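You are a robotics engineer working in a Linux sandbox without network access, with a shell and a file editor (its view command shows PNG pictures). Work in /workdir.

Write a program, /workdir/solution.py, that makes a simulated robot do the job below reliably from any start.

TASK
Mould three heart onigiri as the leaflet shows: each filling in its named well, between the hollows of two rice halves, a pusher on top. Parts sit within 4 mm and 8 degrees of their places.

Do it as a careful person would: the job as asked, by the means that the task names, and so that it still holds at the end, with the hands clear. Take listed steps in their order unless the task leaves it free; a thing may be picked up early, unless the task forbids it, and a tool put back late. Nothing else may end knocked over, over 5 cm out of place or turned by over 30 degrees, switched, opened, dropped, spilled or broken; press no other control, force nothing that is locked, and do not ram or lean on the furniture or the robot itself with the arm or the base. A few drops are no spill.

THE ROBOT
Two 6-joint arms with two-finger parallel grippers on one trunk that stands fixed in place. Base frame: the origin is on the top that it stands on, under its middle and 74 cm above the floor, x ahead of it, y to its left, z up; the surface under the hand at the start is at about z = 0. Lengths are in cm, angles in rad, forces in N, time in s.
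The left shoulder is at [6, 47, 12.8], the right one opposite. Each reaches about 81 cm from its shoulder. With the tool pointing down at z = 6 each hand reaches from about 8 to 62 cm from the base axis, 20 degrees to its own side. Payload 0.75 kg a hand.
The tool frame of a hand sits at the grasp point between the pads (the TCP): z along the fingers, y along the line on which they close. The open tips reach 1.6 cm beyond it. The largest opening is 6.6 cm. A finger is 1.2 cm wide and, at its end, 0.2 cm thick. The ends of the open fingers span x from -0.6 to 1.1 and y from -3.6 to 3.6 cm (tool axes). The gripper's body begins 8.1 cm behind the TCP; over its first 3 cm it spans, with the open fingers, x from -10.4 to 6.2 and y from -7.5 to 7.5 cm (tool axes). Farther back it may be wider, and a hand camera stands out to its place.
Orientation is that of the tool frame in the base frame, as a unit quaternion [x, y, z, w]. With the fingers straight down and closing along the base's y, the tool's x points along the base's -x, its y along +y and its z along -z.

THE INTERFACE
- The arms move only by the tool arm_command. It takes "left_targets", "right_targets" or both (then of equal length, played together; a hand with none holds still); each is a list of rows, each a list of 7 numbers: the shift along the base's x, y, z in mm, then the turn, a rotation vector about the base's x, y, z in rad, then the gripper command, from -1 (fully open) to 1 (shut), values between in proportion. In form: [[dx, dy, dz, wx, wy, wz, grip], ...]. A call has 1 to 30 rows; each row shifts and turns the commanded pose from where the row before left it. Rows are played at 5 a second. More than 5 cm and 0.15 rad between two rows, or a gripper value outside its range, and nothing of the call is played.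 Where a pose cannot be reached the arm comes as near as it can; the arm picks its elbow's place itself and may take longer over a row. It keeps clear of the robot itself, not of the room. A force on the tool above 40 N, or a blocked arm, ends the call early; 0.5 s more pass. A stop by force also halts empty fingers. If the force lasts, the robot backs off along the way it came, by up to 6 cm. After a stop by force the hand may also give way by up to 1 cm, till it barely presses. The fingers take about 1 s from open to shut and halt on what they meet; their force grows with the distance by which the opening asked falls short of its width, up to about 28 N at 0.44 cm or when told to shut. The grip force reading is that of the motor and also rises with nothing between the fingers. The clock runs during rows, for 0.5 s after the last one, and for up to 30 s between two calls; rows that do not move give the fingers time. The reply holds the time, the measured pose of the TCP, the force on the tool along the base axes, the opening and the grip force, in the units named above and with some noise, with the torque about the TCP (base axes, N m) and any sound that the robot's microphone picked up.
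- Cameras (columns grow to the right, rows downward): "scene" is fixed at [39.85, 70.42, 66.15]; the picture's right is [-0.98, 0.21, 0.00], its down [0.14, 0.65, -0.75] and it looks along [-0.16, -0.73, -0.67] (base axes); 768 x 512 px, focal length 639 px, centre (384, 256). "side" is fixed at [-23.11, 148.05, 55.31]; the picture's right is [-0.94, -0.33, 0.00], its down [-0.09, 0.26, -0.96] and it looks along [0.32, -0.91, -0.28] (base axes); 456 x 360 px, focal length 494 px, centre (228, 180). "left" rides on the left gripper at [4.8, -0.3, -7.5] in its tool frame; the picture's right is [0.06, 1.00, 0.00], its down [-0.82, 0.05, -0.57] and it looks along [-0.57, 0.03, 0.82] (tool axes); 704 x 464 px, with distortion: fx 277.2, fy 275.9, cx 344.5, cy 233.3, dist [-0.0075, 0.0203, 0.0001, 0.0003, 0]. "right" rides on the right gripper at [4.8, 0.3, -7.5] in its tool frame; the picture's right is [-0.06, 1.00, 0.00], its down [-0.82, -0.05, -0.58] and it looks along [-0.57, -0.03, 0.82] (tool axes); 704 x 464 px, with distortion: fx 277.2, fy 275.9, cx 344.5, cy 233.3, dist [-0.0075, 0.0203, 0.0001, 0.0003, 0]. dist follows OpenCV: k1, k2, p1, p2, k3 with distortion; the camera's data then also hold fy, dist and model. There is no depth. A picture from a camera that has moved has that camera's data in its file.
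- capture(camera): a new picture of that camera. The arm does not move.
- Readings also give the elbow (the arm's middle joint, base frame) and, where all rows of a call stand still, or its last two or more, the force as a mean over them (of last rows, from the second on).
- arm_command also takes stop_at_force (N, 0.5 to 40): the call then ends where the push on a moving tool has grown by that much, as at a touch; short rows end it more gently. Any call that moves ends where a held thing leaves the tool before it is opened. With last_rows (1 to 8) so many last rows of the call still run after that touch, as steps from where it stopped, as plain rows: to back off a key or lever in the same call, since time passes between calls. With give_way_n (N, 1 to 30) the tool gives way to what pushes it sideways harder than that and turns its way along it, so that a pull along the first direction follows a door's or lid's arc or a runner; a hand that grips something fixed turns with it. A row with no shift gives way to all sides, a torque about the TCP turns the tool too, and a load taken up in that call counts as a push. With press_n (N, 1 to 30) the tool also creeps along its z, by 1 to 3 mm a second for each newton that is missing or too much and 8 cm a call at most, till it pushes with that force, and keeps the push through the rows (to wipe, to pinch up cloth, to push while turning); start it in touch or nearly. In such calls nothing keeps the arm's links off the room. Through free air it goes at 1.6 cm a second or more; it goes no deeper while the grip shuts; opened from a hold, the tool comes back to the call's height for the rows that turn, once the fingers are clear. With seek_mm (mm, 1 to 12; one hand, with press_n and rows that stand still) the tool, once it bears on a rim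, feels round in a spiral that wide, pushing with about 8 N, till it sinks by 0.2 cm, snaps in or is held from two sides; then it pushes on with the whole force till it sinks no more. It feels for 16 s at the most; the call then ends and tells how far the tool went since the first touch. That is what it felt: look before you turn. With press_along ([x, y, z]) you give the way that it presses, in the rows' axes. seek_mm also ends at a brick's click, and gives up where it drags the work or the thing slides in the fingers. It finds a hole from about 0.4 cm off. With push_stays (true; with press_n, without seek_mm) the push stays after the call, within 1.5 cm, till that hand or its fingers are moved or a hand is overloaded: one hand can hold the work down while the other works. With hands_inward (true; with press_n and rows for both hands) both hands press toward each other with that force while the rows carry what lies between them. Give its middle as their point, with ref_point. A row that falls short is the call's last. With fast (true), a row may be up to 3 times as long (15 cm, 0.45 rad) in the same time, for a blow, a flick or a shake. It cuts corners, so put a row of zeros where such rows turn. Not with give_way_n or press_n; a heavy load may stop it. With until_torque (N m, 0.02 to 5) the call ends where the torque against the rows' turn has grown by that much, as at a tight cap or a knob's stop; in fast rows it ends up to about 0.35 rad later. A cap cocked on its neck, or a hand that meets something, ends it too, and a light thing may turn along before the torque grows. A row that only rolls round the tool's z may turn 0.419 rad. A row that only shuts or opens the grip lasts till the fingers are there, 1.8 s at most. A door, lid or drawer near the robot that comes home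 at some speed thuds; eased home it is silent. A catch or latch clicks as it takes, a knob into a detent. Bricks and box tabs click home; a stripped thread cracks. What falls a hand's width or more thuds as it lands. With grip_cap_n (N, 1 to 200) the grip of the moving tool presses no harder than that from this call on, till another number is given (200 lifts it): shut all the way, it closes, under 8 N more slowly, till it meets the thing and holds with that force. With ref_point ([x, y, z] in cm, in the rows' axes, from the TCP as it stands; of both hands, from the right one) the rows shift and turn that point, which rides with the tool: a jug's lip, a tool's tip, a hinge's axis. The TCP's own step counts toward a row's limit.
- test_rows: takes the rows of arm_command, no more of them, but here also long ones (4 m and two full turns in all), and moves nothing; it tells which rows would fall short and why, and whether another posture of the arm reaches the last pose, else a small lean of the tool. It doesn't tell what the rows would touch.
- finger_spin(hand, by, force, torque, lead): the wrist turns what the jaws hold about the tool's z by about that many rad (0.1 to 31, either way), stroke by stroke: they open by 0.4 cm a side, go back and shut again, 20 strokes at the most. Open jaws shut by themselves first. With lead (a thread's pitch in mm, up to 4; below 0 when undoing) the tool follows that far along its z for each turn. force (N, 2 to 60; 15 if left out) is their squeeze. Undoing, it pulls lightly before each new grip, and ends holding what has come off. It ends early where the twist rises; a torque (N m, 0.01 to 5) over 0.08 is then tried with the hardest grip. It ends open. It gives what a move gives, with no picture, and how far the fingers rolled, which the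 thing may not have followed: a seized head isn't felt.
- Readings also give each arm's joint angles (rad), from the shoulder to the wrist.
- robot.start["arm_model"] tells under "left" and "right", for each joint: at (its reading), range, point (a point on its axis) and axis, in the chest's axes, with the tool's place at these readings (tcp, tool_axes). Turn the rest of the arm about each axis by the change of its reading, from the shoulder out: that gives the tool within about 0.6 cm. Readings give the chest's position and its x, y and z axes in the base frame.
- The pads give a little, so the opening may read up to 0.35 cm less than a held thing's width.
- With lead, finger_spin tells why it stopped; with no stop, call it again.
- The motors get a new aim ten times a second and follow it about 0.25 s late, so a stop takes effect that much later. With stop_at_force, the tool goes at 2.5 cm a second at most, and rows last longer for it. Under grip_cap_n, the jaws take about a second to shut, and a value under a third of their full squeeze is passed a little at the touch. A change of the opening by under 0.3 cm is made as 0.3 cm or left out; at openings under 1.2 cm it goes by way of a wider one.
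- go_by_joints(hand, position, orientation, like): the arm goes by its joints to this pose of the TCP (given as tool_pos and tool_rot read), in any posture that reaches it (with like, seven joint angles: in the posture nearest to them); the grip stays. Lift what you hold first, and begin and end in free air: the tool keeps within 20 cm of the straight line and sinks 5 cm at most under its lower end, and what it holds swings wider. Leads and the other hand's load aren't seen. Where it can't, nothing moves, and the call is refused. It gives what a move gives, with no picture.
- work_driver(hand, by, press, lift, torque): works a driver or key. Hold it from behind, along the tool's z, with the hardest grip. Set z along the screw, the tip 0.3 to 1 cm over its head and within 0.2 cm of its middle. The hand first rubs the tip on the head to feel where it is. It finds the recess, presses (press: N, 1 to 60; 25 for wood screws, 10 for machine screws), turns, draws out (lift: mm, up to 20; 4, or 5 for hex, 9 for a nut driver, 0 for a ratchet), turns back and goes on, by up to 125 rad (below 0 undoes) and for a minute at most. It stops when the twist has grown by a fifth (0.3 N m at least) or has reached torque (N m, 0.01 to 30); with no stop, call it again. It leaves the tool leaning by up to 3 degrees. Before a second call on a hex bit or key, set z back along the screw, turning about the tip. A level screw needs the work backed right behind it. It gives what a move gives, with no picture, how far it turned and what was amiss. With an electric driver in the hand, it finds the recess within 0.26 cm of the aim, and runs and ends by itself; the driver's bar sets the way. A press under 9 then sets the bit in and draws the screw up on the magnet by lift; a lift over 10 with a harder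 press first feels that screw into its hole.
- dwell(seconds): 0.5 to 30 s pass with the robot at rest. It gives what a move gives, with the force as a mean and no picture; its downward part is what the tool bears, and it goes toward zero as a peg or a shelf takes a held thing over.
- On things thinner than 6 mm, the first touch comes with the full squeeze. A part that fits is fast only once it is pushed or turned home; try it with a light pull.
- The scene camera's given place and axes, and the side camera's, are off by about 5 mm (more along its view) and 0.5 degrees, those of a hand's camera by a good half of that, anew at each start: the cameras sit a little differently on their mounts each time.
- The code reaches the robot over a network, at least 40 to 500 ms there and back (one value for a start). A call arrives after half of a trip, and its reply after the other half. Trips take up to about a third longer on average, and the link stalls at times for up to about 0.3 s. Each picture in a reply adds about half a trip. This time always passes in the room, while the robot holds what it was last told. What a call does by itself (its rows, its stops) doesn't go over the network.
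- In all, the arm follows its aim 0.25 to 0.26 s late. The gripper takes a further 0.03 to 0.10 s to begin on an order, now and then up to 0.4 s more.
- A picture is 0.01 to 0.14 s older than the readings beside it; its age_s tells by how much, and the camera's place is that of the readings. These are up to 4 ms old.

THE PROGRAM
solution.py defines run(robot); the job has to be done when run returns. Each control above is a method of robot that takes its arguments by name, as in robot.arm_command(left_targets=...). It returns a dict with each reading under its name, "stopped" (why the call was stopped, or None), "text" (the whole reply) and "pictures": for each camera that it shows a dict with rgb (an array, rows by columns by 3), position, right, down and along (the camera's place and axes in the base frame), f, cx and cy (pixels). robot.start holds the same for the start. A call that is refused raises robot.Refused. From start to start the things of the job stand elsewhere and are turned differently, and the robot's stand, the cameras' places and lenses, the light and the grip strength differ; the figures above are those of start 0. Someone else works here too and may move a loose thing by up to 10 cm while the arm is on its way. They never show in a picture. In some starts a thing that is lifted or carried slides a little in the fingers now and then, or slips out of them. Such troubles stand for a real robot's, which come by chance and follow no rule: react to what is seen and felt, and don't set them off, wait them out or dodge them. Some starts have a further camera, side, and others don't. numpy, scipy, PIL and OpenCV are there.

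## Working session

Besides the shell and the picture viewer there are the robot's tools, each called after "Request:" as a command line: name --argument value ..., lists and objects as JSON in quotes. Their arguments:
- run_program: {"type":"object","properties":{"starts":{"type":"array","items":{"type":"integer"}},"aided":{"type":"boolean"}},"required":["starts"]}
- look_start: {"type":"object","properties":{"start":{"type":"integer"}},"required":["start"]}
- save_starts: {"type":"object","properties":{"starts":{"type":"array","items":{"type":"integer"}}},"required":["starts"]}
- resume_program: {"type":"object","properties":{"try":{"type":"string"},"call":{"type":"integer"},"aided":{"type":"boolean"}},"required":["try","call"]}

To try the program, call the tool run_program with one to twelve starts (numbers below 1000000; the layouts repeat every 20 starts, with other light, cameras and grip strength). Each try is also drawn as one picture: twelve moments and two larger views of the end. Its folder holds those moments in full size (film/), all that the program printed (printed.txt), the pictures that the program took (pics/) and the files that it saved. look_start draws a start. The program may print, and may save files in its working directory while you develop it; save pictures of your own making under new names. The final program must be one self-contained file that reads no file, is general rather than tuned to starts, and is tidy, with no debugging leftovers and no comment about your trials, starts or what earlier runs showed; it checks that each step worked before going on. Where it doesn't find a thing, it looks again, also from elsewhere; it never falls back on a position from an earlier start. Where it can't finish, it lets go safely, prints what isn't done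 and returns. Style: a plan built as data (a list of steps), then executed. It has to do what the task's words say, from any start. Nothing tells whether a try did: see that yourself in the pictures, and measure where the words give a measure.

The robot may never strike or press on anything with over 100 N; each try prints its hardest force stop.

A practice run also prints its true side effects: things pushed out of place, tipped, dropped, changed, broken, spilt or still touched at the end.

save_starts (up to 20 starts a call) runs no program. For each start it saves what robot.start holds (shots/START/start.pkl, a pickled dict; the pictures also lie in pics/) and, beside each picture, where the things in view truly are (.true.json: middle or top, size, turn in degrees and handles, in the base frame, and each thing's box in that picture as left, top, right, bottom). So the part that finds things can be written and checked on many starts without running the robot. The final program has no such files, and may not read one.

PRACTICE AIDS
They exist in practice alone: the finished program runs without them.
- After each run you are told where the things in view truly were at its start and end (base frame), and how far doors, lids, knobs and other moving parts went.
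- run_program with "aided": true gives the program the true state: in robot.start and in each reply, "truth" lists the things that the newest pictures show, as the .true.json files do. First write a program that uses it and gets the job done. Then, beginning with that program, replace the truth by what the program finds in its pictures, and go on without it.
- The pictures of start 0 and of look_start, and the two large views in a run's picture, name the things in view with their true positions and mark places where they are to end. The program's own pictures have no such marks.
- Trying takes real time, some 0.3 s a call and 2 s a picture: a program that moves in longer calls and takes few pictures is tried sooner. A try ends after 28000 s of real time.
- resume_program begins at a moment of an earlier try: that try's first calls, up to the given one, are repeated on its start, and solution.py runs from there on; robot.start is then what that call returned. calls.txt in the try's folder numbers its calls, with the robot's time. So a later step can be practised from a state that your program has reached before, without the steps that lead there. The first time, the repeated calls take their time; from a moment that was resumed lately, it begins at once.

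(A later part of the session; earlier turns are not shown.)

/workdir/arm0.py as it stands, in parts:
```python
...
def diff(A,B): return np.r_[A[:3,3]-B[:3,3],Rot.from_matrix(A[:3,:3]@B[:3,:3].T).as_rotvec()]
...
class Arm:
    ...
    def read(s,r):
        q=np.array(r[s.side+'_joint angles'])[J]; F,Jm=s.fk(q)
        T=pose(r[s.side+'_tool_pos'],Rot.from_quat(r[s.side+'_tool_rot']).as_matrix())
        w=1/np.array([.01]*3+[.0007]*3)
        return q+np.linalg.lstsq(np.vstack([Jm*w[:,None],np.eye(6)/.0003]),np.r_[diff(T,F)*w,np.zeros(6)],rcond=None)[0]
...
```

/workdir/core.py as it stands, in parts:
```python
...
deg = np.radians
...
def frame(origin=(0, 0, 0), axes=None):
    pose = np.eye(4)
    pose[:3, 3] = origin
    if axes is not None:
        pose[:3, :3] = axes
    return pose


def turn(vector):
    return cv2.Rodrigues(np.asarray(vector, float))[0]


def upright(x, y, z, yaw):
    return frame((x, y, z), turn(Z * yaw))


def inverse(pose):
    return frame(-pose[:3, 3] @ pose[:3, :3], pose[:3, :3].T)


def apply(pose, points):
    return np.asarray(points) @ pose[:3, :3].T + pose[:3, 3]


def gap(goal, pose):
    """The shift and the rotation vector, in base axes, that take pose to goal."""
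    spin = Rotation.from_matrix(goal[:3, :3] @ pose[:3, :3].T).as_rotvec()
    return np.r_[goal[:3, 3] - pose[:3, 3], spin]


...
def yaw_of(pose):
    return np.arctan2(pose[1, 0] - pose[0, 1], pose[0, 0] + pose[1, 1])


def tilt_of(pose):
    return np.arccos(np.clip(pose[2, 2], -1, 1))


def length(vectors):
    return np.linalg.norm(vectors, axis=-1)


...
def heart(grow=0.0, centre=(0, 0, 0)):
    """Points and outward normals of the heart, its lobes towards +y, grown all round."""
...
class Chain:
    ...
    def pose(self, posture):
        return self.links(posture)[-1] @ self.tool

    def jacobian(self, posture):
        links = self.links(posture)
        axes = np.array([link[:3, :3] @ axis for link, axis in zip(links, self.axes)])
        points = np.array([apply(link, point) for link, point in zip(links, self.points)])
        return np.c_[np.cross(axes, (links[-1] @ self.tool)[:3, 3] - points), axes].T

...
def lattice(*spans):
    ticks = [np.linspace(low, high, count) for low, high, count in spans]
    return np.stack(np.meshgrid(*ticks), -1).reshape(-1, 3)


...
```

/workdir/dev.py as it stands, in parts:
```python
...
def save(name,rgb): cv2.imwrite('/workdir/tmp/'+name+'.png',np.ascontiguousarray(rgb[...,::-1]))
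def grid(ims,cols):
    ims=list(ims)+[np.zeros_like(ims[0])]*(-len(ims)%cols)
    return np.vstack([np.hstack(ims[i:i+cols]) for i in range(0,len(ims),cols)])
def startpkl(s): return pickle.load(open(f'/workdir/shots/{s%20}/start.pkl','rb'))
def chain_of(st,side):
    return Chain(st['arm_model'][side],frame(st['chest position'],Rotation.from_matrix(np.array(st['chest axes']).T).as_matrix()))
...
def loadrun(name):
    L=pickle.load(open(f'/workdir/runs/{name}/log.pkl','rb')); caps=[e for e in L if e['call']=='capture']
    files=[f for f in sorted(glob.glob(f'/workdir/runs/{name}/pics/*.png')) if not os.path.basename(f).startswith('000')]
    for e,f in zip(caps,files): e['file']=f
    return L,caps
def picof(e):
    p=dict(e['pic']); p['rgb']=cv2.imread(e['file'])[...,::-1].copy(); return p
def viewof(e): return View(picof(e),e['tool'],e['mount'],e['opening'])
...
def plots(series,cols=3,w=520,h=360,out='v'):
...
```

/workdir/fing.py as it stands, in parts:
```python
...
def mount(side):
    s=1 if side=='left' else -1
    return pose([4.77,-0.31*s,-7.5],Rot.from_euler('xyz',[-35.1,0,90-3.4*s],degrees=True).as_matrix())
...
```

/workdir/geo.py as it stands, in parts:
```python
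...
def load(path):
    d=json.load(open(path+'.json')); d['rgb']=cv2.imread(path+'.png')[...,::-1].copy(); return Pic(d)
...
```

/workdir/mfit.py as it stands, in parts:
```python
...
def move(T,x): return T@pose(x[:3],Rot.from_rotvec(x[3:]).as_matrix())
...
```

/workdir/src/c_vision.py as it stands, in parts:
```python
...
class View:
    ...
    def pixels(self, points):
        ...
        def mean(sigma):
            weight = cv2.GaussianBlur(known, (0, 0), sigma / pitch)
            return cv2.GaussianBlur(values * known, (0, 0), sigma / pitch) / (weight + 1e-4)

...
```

View /workdir/tmp/v.png

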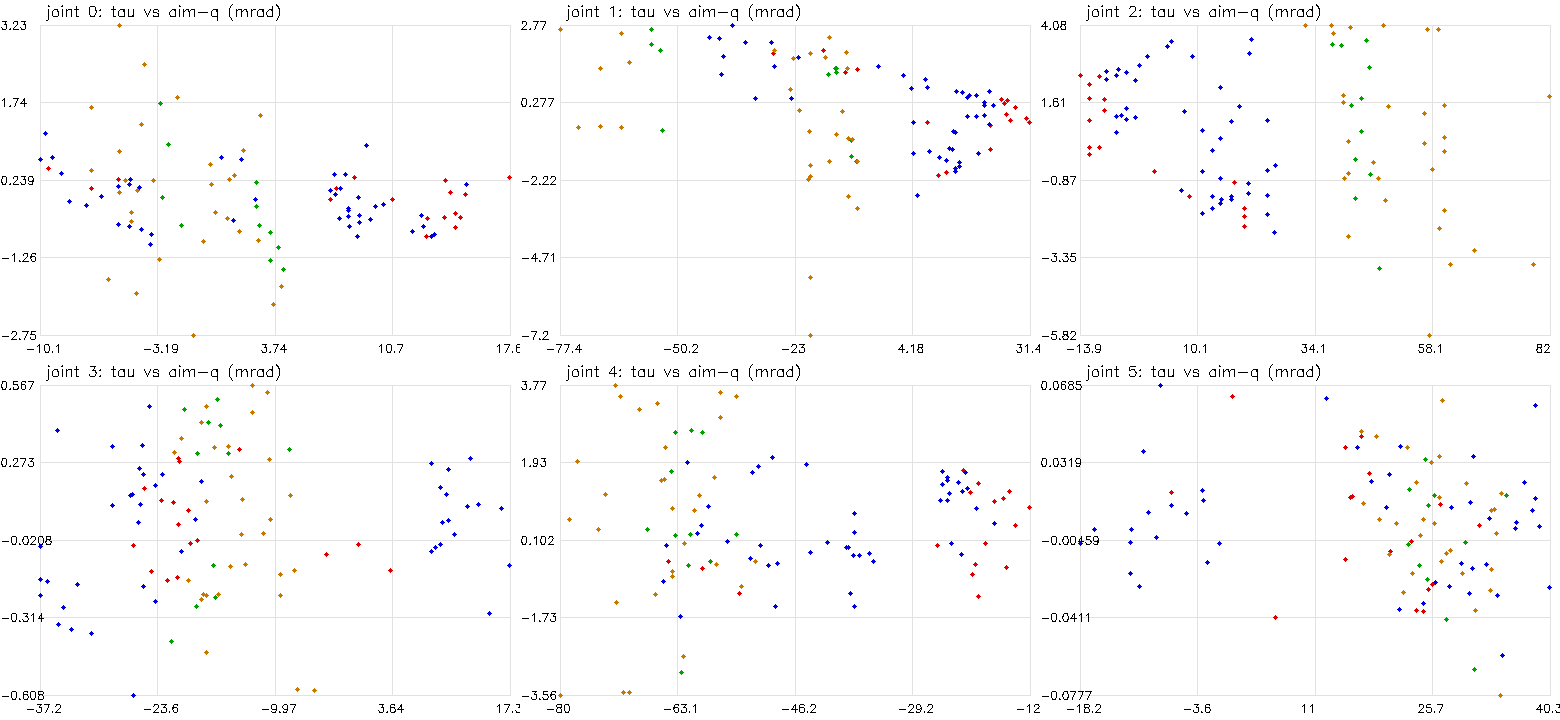

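```bash
cd /workdir && python - <<'E'
from dev import *
L,caps=loadrun('005_start8'); c=chain_of(startpkl(8),'left')
E=[e for e in L if 'miss' in e and e['side']=='left']
n=np.array([e['n'] for e in E]); q=np.array([e['posture'] for e in E]); aim=np.array([e['aim'] for e in E]); way=np.array([e['way'] for e in E])
plots([(f'joint {j}: q-aim (mrad) red +, blue -',[(n[way[:,j]==s],(q-aim)[way[:,j]==s,j]*1e3) for s in (1,-1)]) for j in range(6)]+[(f'q{js}',[(n,q[:,j],1) for j in js]) for js in ((0,1),(2,3,4),(5,))])
print(set(k for e in E for k in e['r'].keys())); 
for e in E[12:16]: print(e['n'],[l for l in e['r']['text'].split('\n') if not l.startswith(('left_','right_','chest','time'))])
print(open('runs/005_start8/calls.txt').read()[:700])
E
```

```text
{'left_contact_force', 'right_joint angles', 'right_gripper_force', 'chest position', 'right_contact_force', 'right_tool_rot', 'truth', 'left_ft_torque', 'chest axes', 'left_gripper_force', 'left_tool_pos', 'left_elbow', 'stopped', 'left_tool_rot', 'right_mean force', 'text', 'right_elbow', 'left_joint angles', "left joints allow a turn about the tool's z of", 'left_grip_width', 'right_grip_width', 'time_s', 'right_ft_torque', 'right_tool_pos', 'left_mean force'}
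18 ["left joints allow a turn about the tool's z of: [2.618, -3.316]"]
21 ["left joints allow a turn about the tool's z of: [2.618, -3.316]"]
23 ["left joints allow a turn about the tool's z of: [0.873, -5.061]"]
25 ["left joints allow a turn about the tool's z of: [0.873, -5.061]"]
1 3.6 s arm_command
2 4.9 s arm_command
3 10.9 s arm_command
4 11.1 s capture
5 13.5 s arm_command
6 14.6 s arm_command
7 14.8 s capture
8 16.3 s arm_command
9 17.4 s arm_command
10 18.5 s arm_command
11 19.7 s arm_command
12 20.8 s arm_command
13 21.9 s arm_command
14 22.1 s capture
15 23.4 s arm_command
16 24.5 s arm_command
17 25.6 s arm_command
18 26.7 s arm_command
19 29.6 s arm_command
20 29.8 s capture
21 31.6 s arm_command
22 31.8 s capture
23 36.8 s arm_command
24 37.0 s capture
25 38.6 s arm_command
26 39.7 s arm_command
27 40.0 s capture
28 41.5 s arm_command
29 42.6 s arm_command
30 43.7 s arm_command
31 44.9 s arm_command
32 45.0 s capture
33 46.4 s arm_command
34 47.5 s arm_com
```

View /workdir/tmp/v.png

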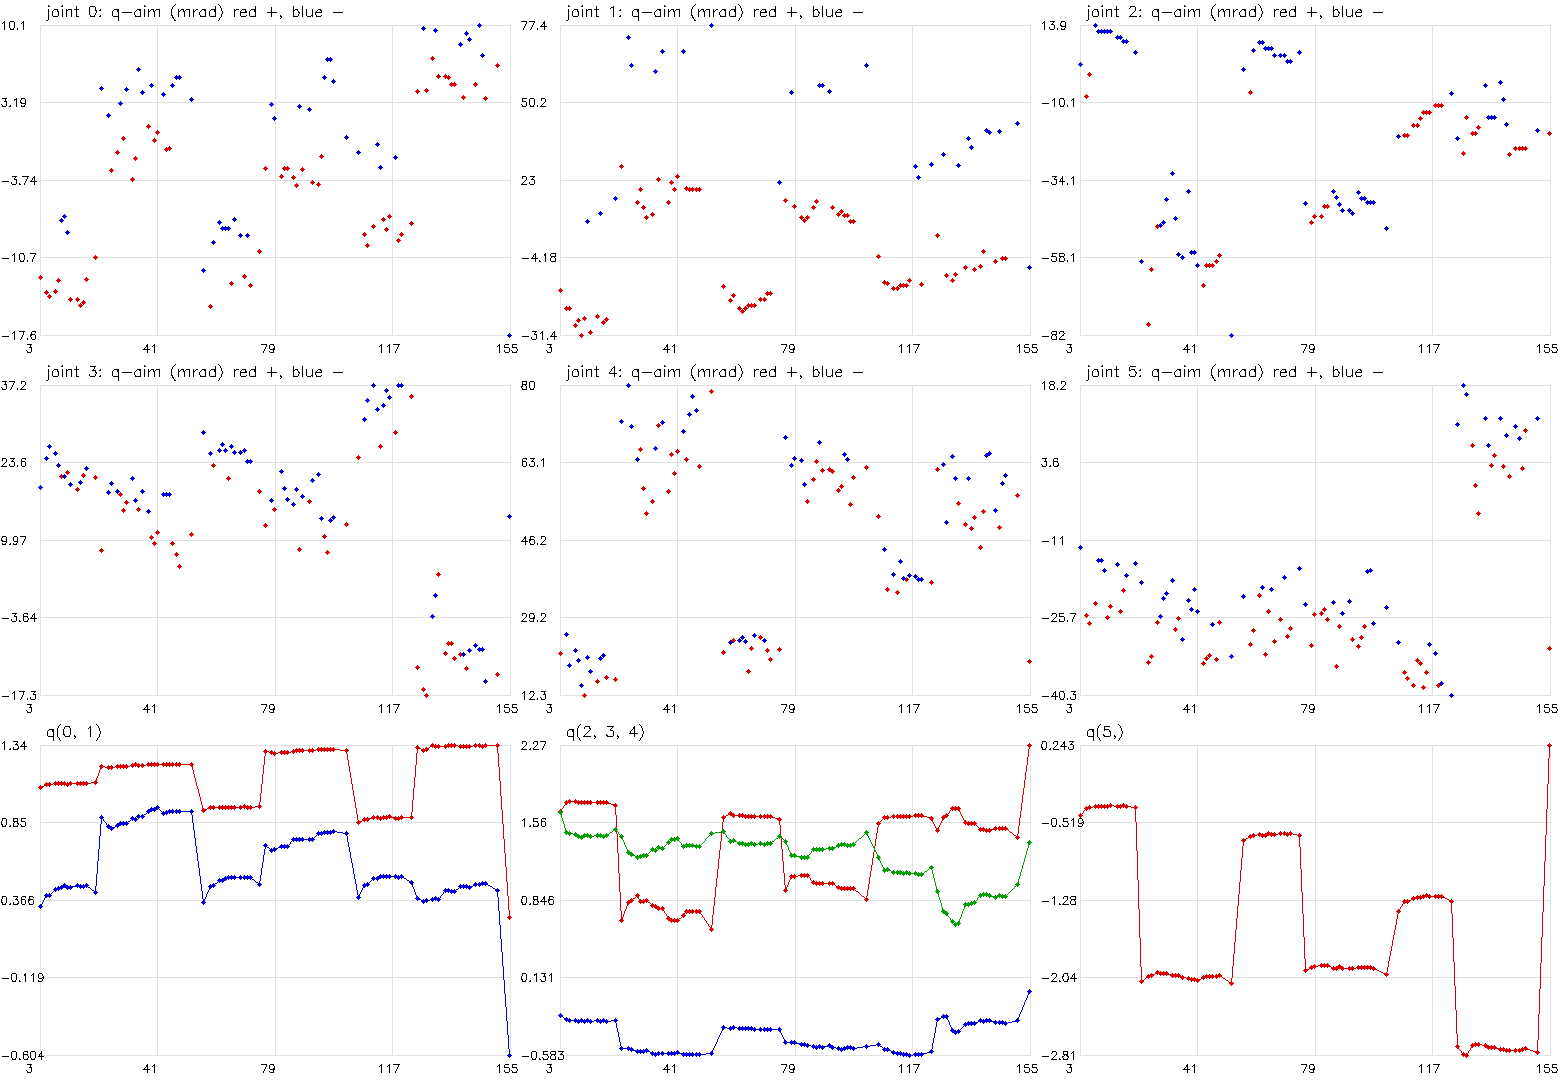

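```bash
cd /workdir && cat > tmp/lagfit.py <<'E'
from dev import *
import sys
def lagfit(name,side,plot=False):
    L,caps=loadrun(name); s=int(name.split('start')[1]); 
    c=chain_of(startpkl(s),side)
    E=[e for e in L if 'miss' in e and e['side']==side]
    n=np.array([e['n'] for e in E]); q=np.array([e['posture'] for e in E]); aim=np.array([e['aim'] for e in E]); way=np.array([e['way'] for e in E])
    slid=np.r_[np.zeros((1,6),bool),(np.diff(q,axis=0)*way[1:]>0.0035)]
    for variant in ('tool','base','both','tool+sag'):
        A=[];b=[];J=[]
        for k in range(len(E)):
            Ji=np.linalg.inv(c.jacobian(aim[k])); R=c.pose(aim[k])[:3,:3]
            cols=[Ji[:,:3]]
            if variant!='base': cols.append(Ji[:,3:]@R)
            if variant in('base','both'): cols.append(Ji[:,3:])
            if variant=='both': cols.append(Ji[:,:3]@R)
            cols.append(np.diag(-way[k]/2))
            if variant=='tool+sag': cols.append(np.eye(6)[:,[1,2,4]])
            M=np.hstack(cols)
            for j in range(6):
                if slid[k,j]: A.append(M[j]); b.append((q-aim)[k,j]); J.append((j,n[k],way[k,j]))
        A=np.array(A);b=np.array(b);J=np.array(J); x=np.linalg.lstsq(A,b,rcond=None)[0]; r=b-A@x
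        print(name,side,variant,'t',x[:3],(x[3:]*1e3).round(0),'res',np.array([r[J[:,0]==j].std()*1e3 for j in range(6)]).round(1))
    if plot: plots([(f'joint {j} residual',[(J[(J[:,0]==j)&(J[:,2]==s),1],r[(J[:,0]==j)&(J[:,2]==s)]*1e3) for s in (1,-1)]) for j in range(6)])
    print(startpkl(s)[side+'_tool_pos'],startpkl(s)[side+'_tool_rot'])
if __name__=='__main__':
    lagfit('005_start8','left',True); lagfit('005_start0','left'); lagfit('005_start8','right')
E
python tmp/lagfit.py
```

```text
005_start8 left tool t [-0.06 -0.04  0.53] [ 20. -15.   4.   5.  32.  21.   2.   7.   6.] res [1.7 7.1 7.6 4.3 4.6 3.9]
005_start8 left base t [0.02 0.1  0.4 ] [16. 16. 20.  2. 35. 17.  7.  3. 11.] res [ 7.4 14.4  9.9 15.2 13.1 11.6]
005_start8 left both t [-0.38  0.26  0.28] [ 28. -10. -12.  19.  14. -15.   0.  40. 358.   6.  39.  16.   3.   5.   5.] res [2.3 8.4 8.5 3.2 5.2 3.5]
005_start8 left tool+sag t [-0.08  0.07  1.11] [ 19. -15.  -2.   5.  39.  16.   2.   5.   6.  23.  12.  -3.] res [1.6 5.6 6.5 2.8 4.  3.7]
[34.52, 8.08, 24.32] [0.0, 1.0, 0.006, -0.004]
005_start0 left tool t [0.06 0.1  0.31] [14. -3. -4.  5. 35.  1.  8.  8.  8.] res [1.8 6.  5.8 4.4 5.3 4.1]
005_start0 left base t [-0.18  0.33  0.  ] [-2. 13.  4.  6. 37.  5. 10.  3.  9.] res [3.4 6.8 4.3 6.3 8.3 6.5]
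005_start0 left both t [0.09 0.39 0.06] [  19.   -7.   17.   17.    9.   17.  201. -265.   54.    2.   36.    3.    6.    7.    6.] res [1.6 6.7 4.2 2.6 5.5 2.9]
005_start0 left tool+sag t [-0.14  0.28  1.32] [ 17. -11.   1.   4.  34.  13.   4.   5.   5.  32.   6. -13.] res [1.7 2.5 3.9 2.3 3.6 3. ]
[27.84, 8.34, 27.71] [0.0, 1.0, 0.005, -0.003]
005_start8 right tool t [-0.02 -0.06  0.37] [-12. -10.  -1.   4.  30.   6.   4.   9.   6.] res [2.1 5.1 3.4 2.4 5.9 3.4]
005_start8 right base t [-0.28 -0.22  0.07] [ 1.  3. -7.  3. 30. -2. -2.  7.  4.] res [ 3.3  8.9  8.6  9.6 10.5  7.6]
005_start8 right both t [-0.18 -0.32 -0.12] [-10.  -8. -23. -14.  15. -23. 194. -68. -31.   5.  33.   8.   7.   2.   8.] res [2.  4.8 2.8 0.9 4.2 2. ]
005_start8 right tool+sag t [ 0.1  -0.03  0.92] [-17. -14.  -2.   5.  34.  11.   7.   3.   8.  16.  17.  -5.] res [1.8 2.4 2.3 1.4 4.4 2.6]
[32.57, -13.95, 26.1] [-0.001, 1.0, -0.004, -0.004]
```

View /workdir/tmp/v.png

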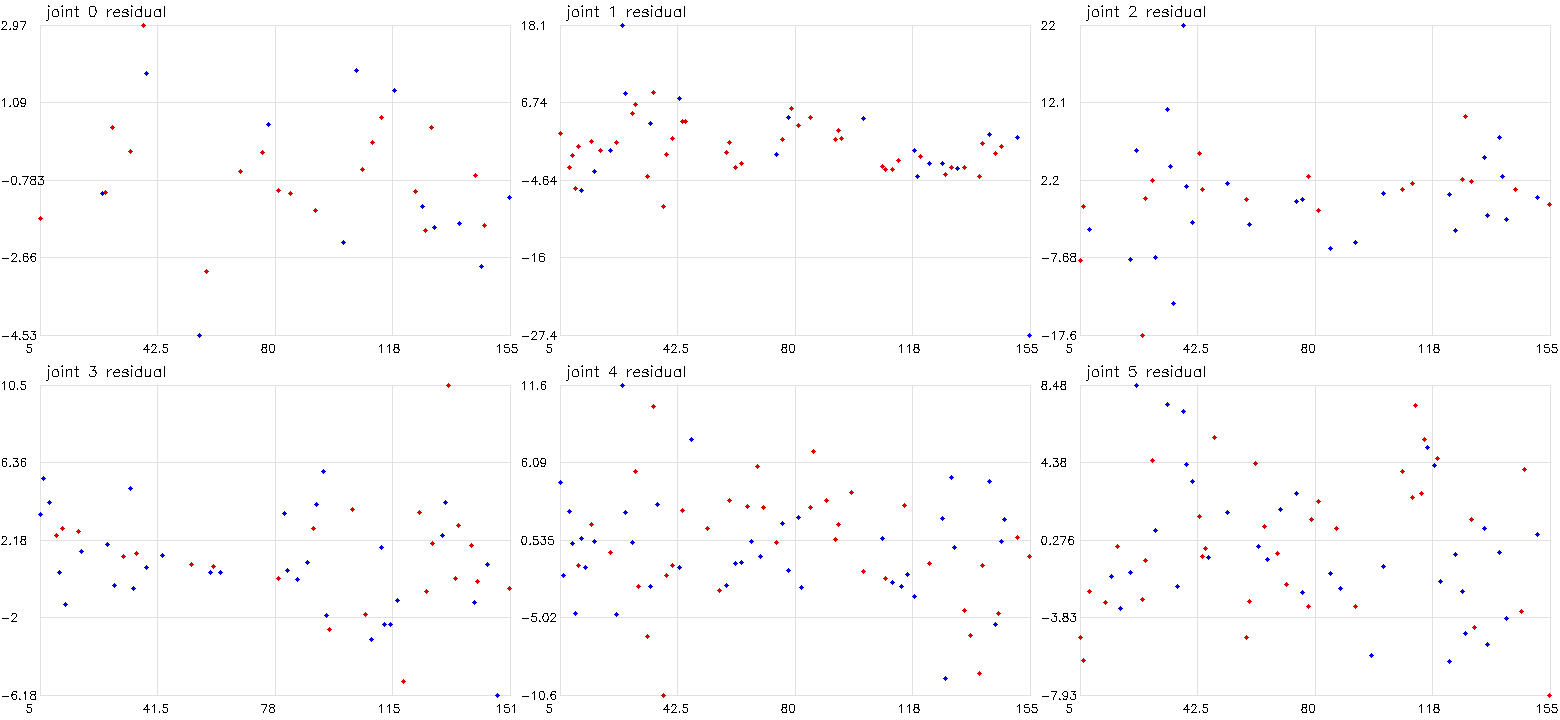

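```bash
cd /workdir && python - <<'E'
from dev import *
out=[]
for s in (0,3):
    L=pickle.load(open(f'runs/004_start{s}/log.pkl','rb')); E=[e for e in L if e['side']=='left'][3:58]
    q=np.array([e['q'] for e in E]); qc=np.array([e['qc'] for e in E]); n=np.arange(len(E))
    out+=[(f's{s} joint {j}: q (red), aim+const (blue)',[(n,(q[:,j]-q[0,j])*1e3,1),(n,(qc[:,j]-qc[:,j].mean()+q[:,j].mean()-q[0,j])*1e3,1)]) for j in range(6)]
plots(out,3,600,300)
E
```

```text
(no output)
```

View /workdir/tmp/v.png

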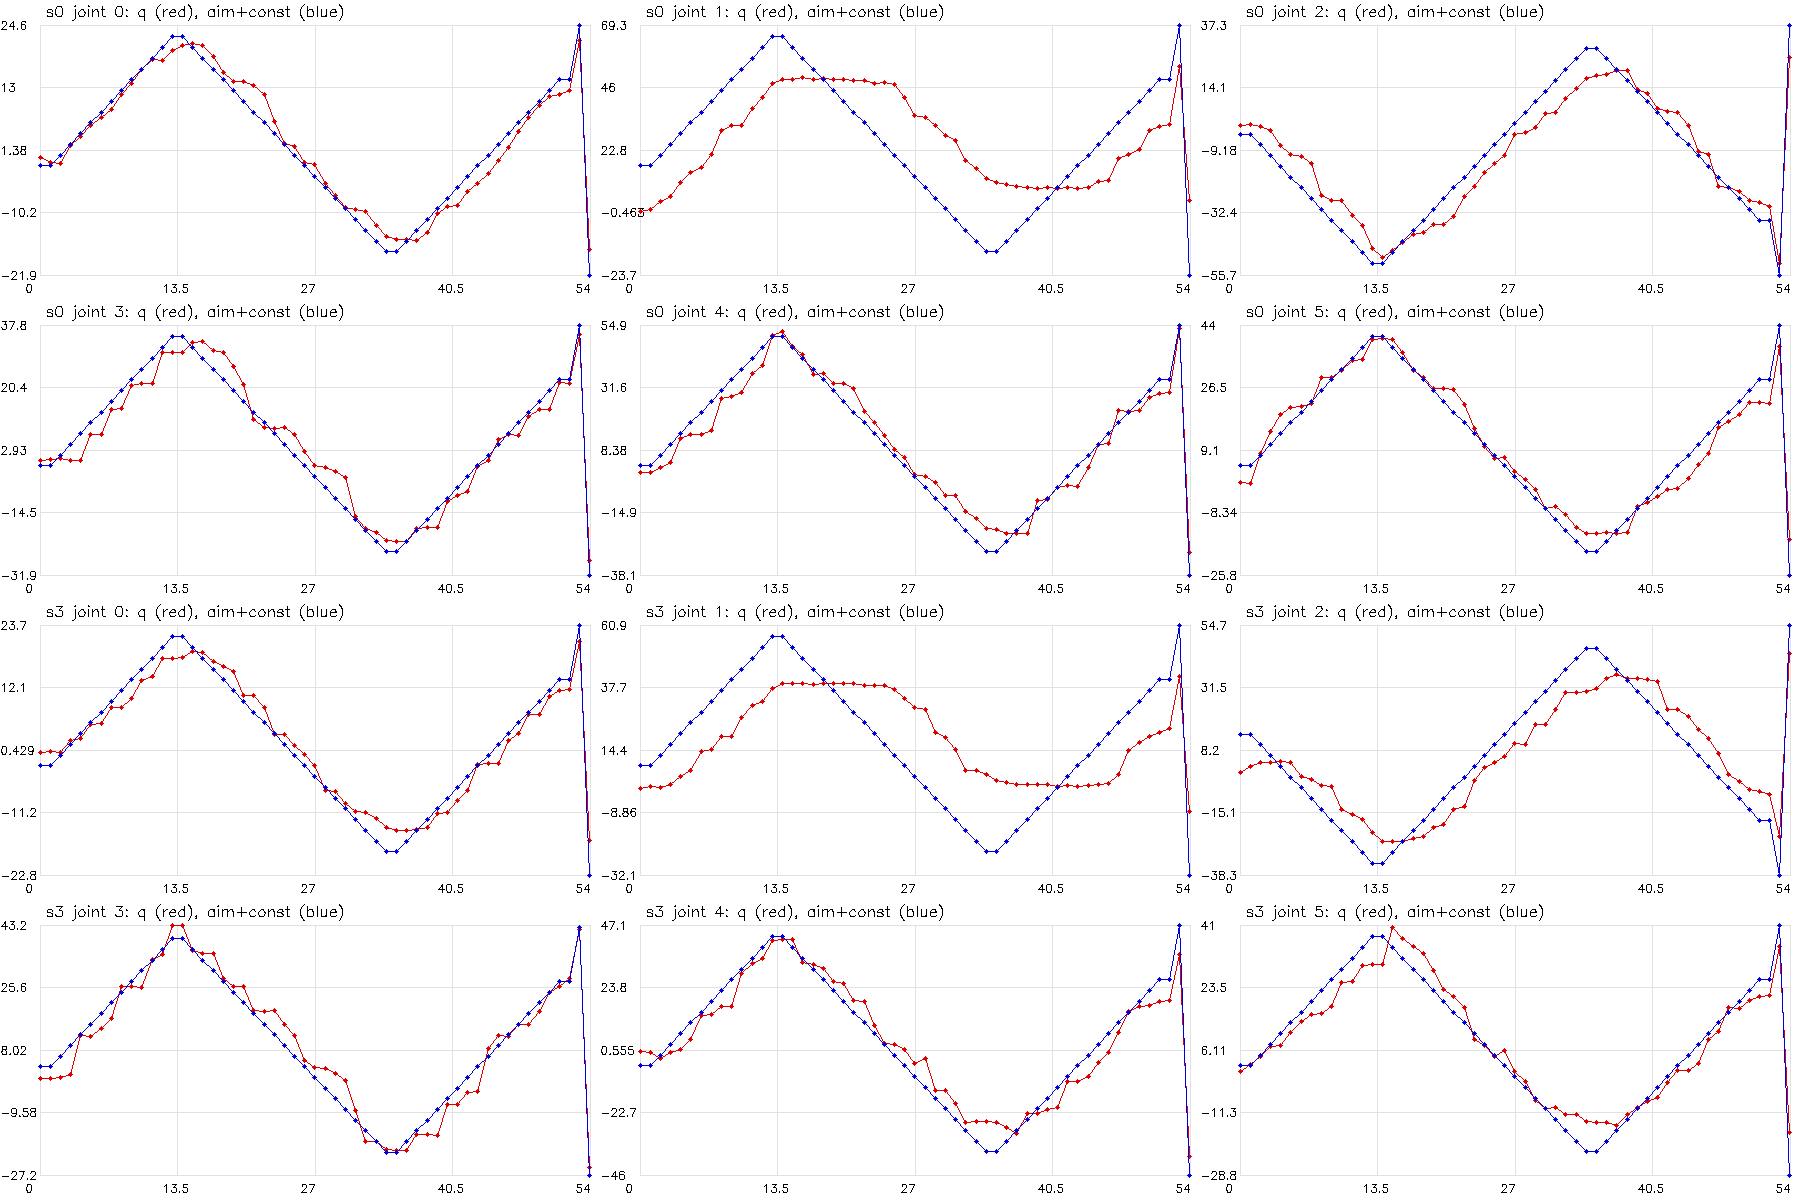

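```bash
cd /workdir && python - <<'E'
from dev import *
L,caps=loadrun('005_start8'); c=chain_of(startpkl(8),'left')
last=None
for e in L:
    if e['call']=='choose' or not e['r'].get('truth'): continue
    T=e['r']['truth']; m=[t for t in T if 'mould' in t['name']]
    k=(m[0]['centre'],m[0]['yaw'],m[0]['tilt']) if m else last
    if k!=last: print(e['n'],e['call'],e['where'][1:5],k); last=k
print('--- held part: estimate vs truth, in mould frame')
for e in caps:
    if 'things' not in e: continue
    T=e['r']['truth']; h=[t for t in e['things'] if t['held']]; M=[t for t in e['things'] if t['name']=='mould'][0]; m=[t for t in T if 'mould' in t['name']]
    if not h or 'sight_mould' not in e['where']: continue
    Mt=upright(*m[0]['centre'][:2],0,deg(m[0]['yaw'])); P=inverse(M['pose'])@h[0]['pose']; ce=apply(P,[0,0,.8])
    t=min(T,key=lambda t:length(apply(inverse(Mt),t['centre'])-ce)); ct=apply(inverse(Mt),t['centre'])
    print(e['n'],'est',ce,'yaw %.1f tilt %.1f'%(np.degrees(yaw_of(P)),np.degrees(tilt_of(P))),'| true',ct,'yaw',t['yaw']-m[0]['yaw'],'tilt',t['tilt'],'| d',ce-ct,'open',e['opening'],'sup %.2f %.2f'%(h[0]['support'],M['support']))
for i,e in enumerate(L):
    if 'set_opening' in e.get('where',[]) or 'squeeze' in e.get('where',[]):
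        side='left' if 'left_targets' in e['kw'] else 'right'
        p=[x for x in L[:i] if x['call']=='arm_command'][-1]
        print(e['n'],e['where'][2],np.array(e['r'][side+'_tool_pos'])-p['r'][side+'_tool_pos'],e['r'][side+'_grip_width'],e['r'][side+'_gripper_force'],e['t']-p['t'])
E
```

```text
1 arm_command ['follow', 'new', 'travel', 'travel'] ([31.2, -3.5, 2.6], 170.0, 0)
50 arm_command ['set_opening', 'place', 'new', 'carry_out'] ([31.3, -3.7, 2.6], 169.0, 0)
100 arm_command ['set_opening', 'place', 'new', 'carry_out'] ([31.3, -3.8, 2.6], 169.0, 0)
--- held part: estimate vs truth, in mould frame
24 est [-6.98  0.68  9.34] yaw 1.0 tilt 3.1 | true [-6.93  0.71  9.7 ] yaw 0.0 tilt 6 | d [-0.05 -0.03 -0.36] open 4.67 sup 0.72 0.76
27 est [-7.16  0.81  7.9 ] yaw -0.3 tilt 1.1 | true [-7.04  0.79  8.2 ] yaw -1.0 tilt 2 | d [-0.12  0.03 -0.3 ] open 4.67 sup 0.79 0.81
32 est [-7.21  0.84  6.27] yaw 0.1 tilt 2.5 | true [-7.16  0.87  6.7 ] yaw -1.0 tilt 3 | d [-0.05 -0.03 -0.43] open 4.67 sup 0.83 0.82
37 est [-7.39  0.81  5.81] yaw -0.8 tilt 1.6 | true [-7.26  0.85  6.3 ] yaw -1.0 tilt 6 | d [-0.13 -0.05 -0.49] open 4.67 sup 0.87 0.79
42 est [-7.13  0.86  6.16] yaw 0.1 tilt 1.4 | true [-7.06  0.89  6.6 ] yaw 0.0 tilt 9 | d [-0.06 -0.03 -0.44] open 4.67 sup 0.83 0.81
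49 est [-7.29  0.82  5.06] yaw 0.3 tilt 0.9 | true [-7.16  0.87  5.6 ] yaw 0.0 tilt 7 | d [-0.13 -0.05 -0.54] open 4.55 sup 0.92 0.61
77 est [0.38 1.12 9.94] yaw 0.9 tilt 1.8 | true [ 0.4  1.1 10.3] yaw -1.0 tilt 5 | d [-0.02  0.02 -0.36] open 4.62 sup 0.81 0.69
80 est [0.15 0.74 7.46] yaw 0.5 tilt 1.4 | true [0.16 0.74 7.9 ] yaw -1.0 tilt 3 | d [-0.01 -0.01 -0.44] open 4.62 sup 0.79 0.70
84 est [0.07 0.83 6.22] yaw -0.1 tilt 2.7 | true [0.04 0.82 6.7 ] yaw -2.0 tilt 5 | d [ 0.03  0.01 -0.48] open 4.62 sup 0.85 0.68
89 est [0.05 0.96 6.46] yaw -0.3 tilt 0.7 | true [0.01 1.02 6.9 ] yaw -2.0 tilt 8 | d [ 0.04 -0.06 -0.44] open 4.62 sup 0.83 0.69
92 est [-0.01  0.83  6.34] yaw -1.0 tilt 1.7 | true [0.02 0.92 6.8 ] yaw -2.0 tilt 8 | d [-0.03 -0.1  -0.46] open 4.62 sup 0.85 0.70
99 est [0.03 0.7  5.07] yaw -0.1 tilt 0.5 | true [0.06 0.73 5.6 ] yaw -1.0 tilt 10 | d [-0.03 -0.03 -0.53] open 4.62 sup 0.91 0.64
126 est [ 7.36  0.65 10.63] yaw 4.8 tilt 3.2 | true [ 7.22  0.59 10.8 ] yaw 2.0 tilt 5 | d [ 0.14  0.06 -0.17] open 4.65 sup 0.58 1.00
129 est [7.51 0.81 7.64] yaw 1.0 tilt 4.6 | true [7.4  0.72 7.8 ] yaw -3.0 tilt 2 | d [ 0.11  0.08 -0.16] open 4.65 sup 0.75 0.92
133 est [7.4  0.66 6.19] yaw -3.4 tilt 6.1 | true [7.42 0.63 6.6 ] yaw -4.0 tilt 6 | d [-0.02  0.04 -0.41] open 4.65 sup 0.83 0.90
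138 est [7.53 0.81 6.44] yaw -0.3 tilt 2.5 | true [7.48 0.84 6.9 ] yaw -1.0 tilt 6 | d [ 0.05 -0.04 -0.46] open 4.65 sup 0.77 0.92
143 est [7.34 1.23 6.89] yaw 0.7 tilt 1.6 | true [7.3  1.22 7.3 ] yaw -1.0 tilt 8 | d [ 0.04  0.02 -0.41] open 4.65 sup 0.81 0.92
148 est [7.41 0.74 4.99] yaw 0.5 tilt 2.6 | true [7.4  0.72 5.4 ] yaw 0.0 tilt 12 | d [ 0.01  0.02 -0.41] open 4.62 sup 0.92 0.65
175 est [-8.45  1.45 10.61] yaw -7.2 tilt 5.1 | true [-7.37  1.22 10.4 ] yaw 4.0 tilt 17 | d [-1.08  0.24  0.21] open 1.68 sup 0.79 0.23
2 pick [ 0.   -0.01  0.  ] 6.6 0.1 1.3000000000000003
19 pick [ 0.04 -0.01 -0.01] 4.67 3.7 2.900000000000002
50 place [0.05 0.03 0.04] 5.24 0.1 2.200000000000003
53 place [0.  0.  0.2] 6.58 0.1 1.3000000000000114
55 pick [0.   0.02 0.11] 6.58 0.1 1.6999999999999886
72 pick [-0.09 -0.03  0.  ] 4.62 3.8 2.9000000000000057
100 place [0.04 0.18 0.09] 5.27 0.1 2.1999999999999886
103 place [0.04 0.   0.11] 6.6 0.0 1.3999999999999773
105 pick [ 0.01 -0.01  0.11] 6.6 0.1 1.6000000000000227
121 pick [-0.05 -0.01 -0.17] 4.65 4.5 2.8999999999999773
149 place [0.26 0.07 0.04] 5.29 0.1 2.1000000000000227
152 place [-0.08 -0.06  0.07] 6.6 0.0 1.299999999999983
156 pick [-0.01  0.01  0.01] 3.61 0.0 2.1000000000000227
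170 pick [ 0.   -0.02  0.04] 1.68 4.7 2.6999999999999886
```

```bash
cd /workdir && python - <<'E'
from dev import *
L,caps=loadrun('005_start8')
def norm(e):
    g=np.log(np.float32(picof(e)['rgb']).mean(2)+10); d=cv2.GaussianBlur(g,(0,0),1.0)-cv2.GaussianBlur(g,(0,0),5); s=np.sqrt(cv2.GaussianBlur(d*d,(0,0),8)+1e-4)
    return np.uint8(np.clip(128+40*d/s,0,255))
ims=[]
for a,b in ((3,11),(16,24),(28,36)):
    ref=caps[a]; v=viewof(ref); h=[t for t in caps[a+1]['things'] if t['held']][0]
    part=min([t for t in ref['things'] if t['name']=='lower half'],key=lambda t:length(t['pose'][:3,3]-ref['tool'][:3,3]))['pose']
    P=lattice((-2.6,2.6,18),(-2.4,2.4,17),(1.5,1.5,1)); w,o=heart(); k=length(P[:,None,:2]-w[:,:2]).argmin(1); P=P[((w[k]-P)*o[k]).sum(1)>0.4]; P=P[length(P[:,:2])>1.2]
    U=np.float32(v.pixels(apply(part,P))); A=norm(ref); K=np.array([[v.focal[0],0,v.centre[0]],[0,v.focal[1],v.centre[1]],[0,0,1]]); T0=inverse(v.camera)@part
    print(ref['n'],ref['where'][1:4],len(P))
    for e in caps[a+1:b]:
        if 'things' not in e: continue
        V,ok,err=cv2.calcOpticalFlowPyrLK(A,norm(e),U,None,winSize=(15,15),maxLevel=2)
        r0=cv2.Rodrigues(T0[:3,:3])[0]; t0=T0[:3,3].copy().reshape(3,1)
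        g=err[:,0]<np.median(err)*1.5
        _,r,t=cv2.solvePnP(P[g],V[g].astype(float),K,v.lens,r0,t0,True); T=frame(t[:,0],turn(r[:,0]))
        res=length(cv2.projectPoints(P[g],r,t,K,v.lens)[0][:,0]-V[g])
        d=gap(v.mount@T,v.mount@T0); d2=gap(e['in_hand'],v.mount@T0)
        print('  ',e['n'],'flow',np.median(V-U,0),'move(tool axes)',d[:3],np.degrees(d[3:]),'res %.2f'%np.median(res),'| my estimate',d2[:3],np.degrees(d2[3:]), 'true tilt',max(t['tilt'] for t in e['r']['truth'] if t['tilt']<90))
    ims+=[cv2.resize(picof(caps[i])['rgb'][90:290,260:460],None,fx=2,fy=2) for i in (a,a+1,a+2,b-1)]
save('v',grid(ims,4))
E
```

```text
20 ['sight_part', 'new', 'pick'] 78Traceback (most recent call last):
  File "<stdin>", line 21, in <module>
  File "<stdin>", line 21, in <genexpr>
KeyError: 'tilt'
```

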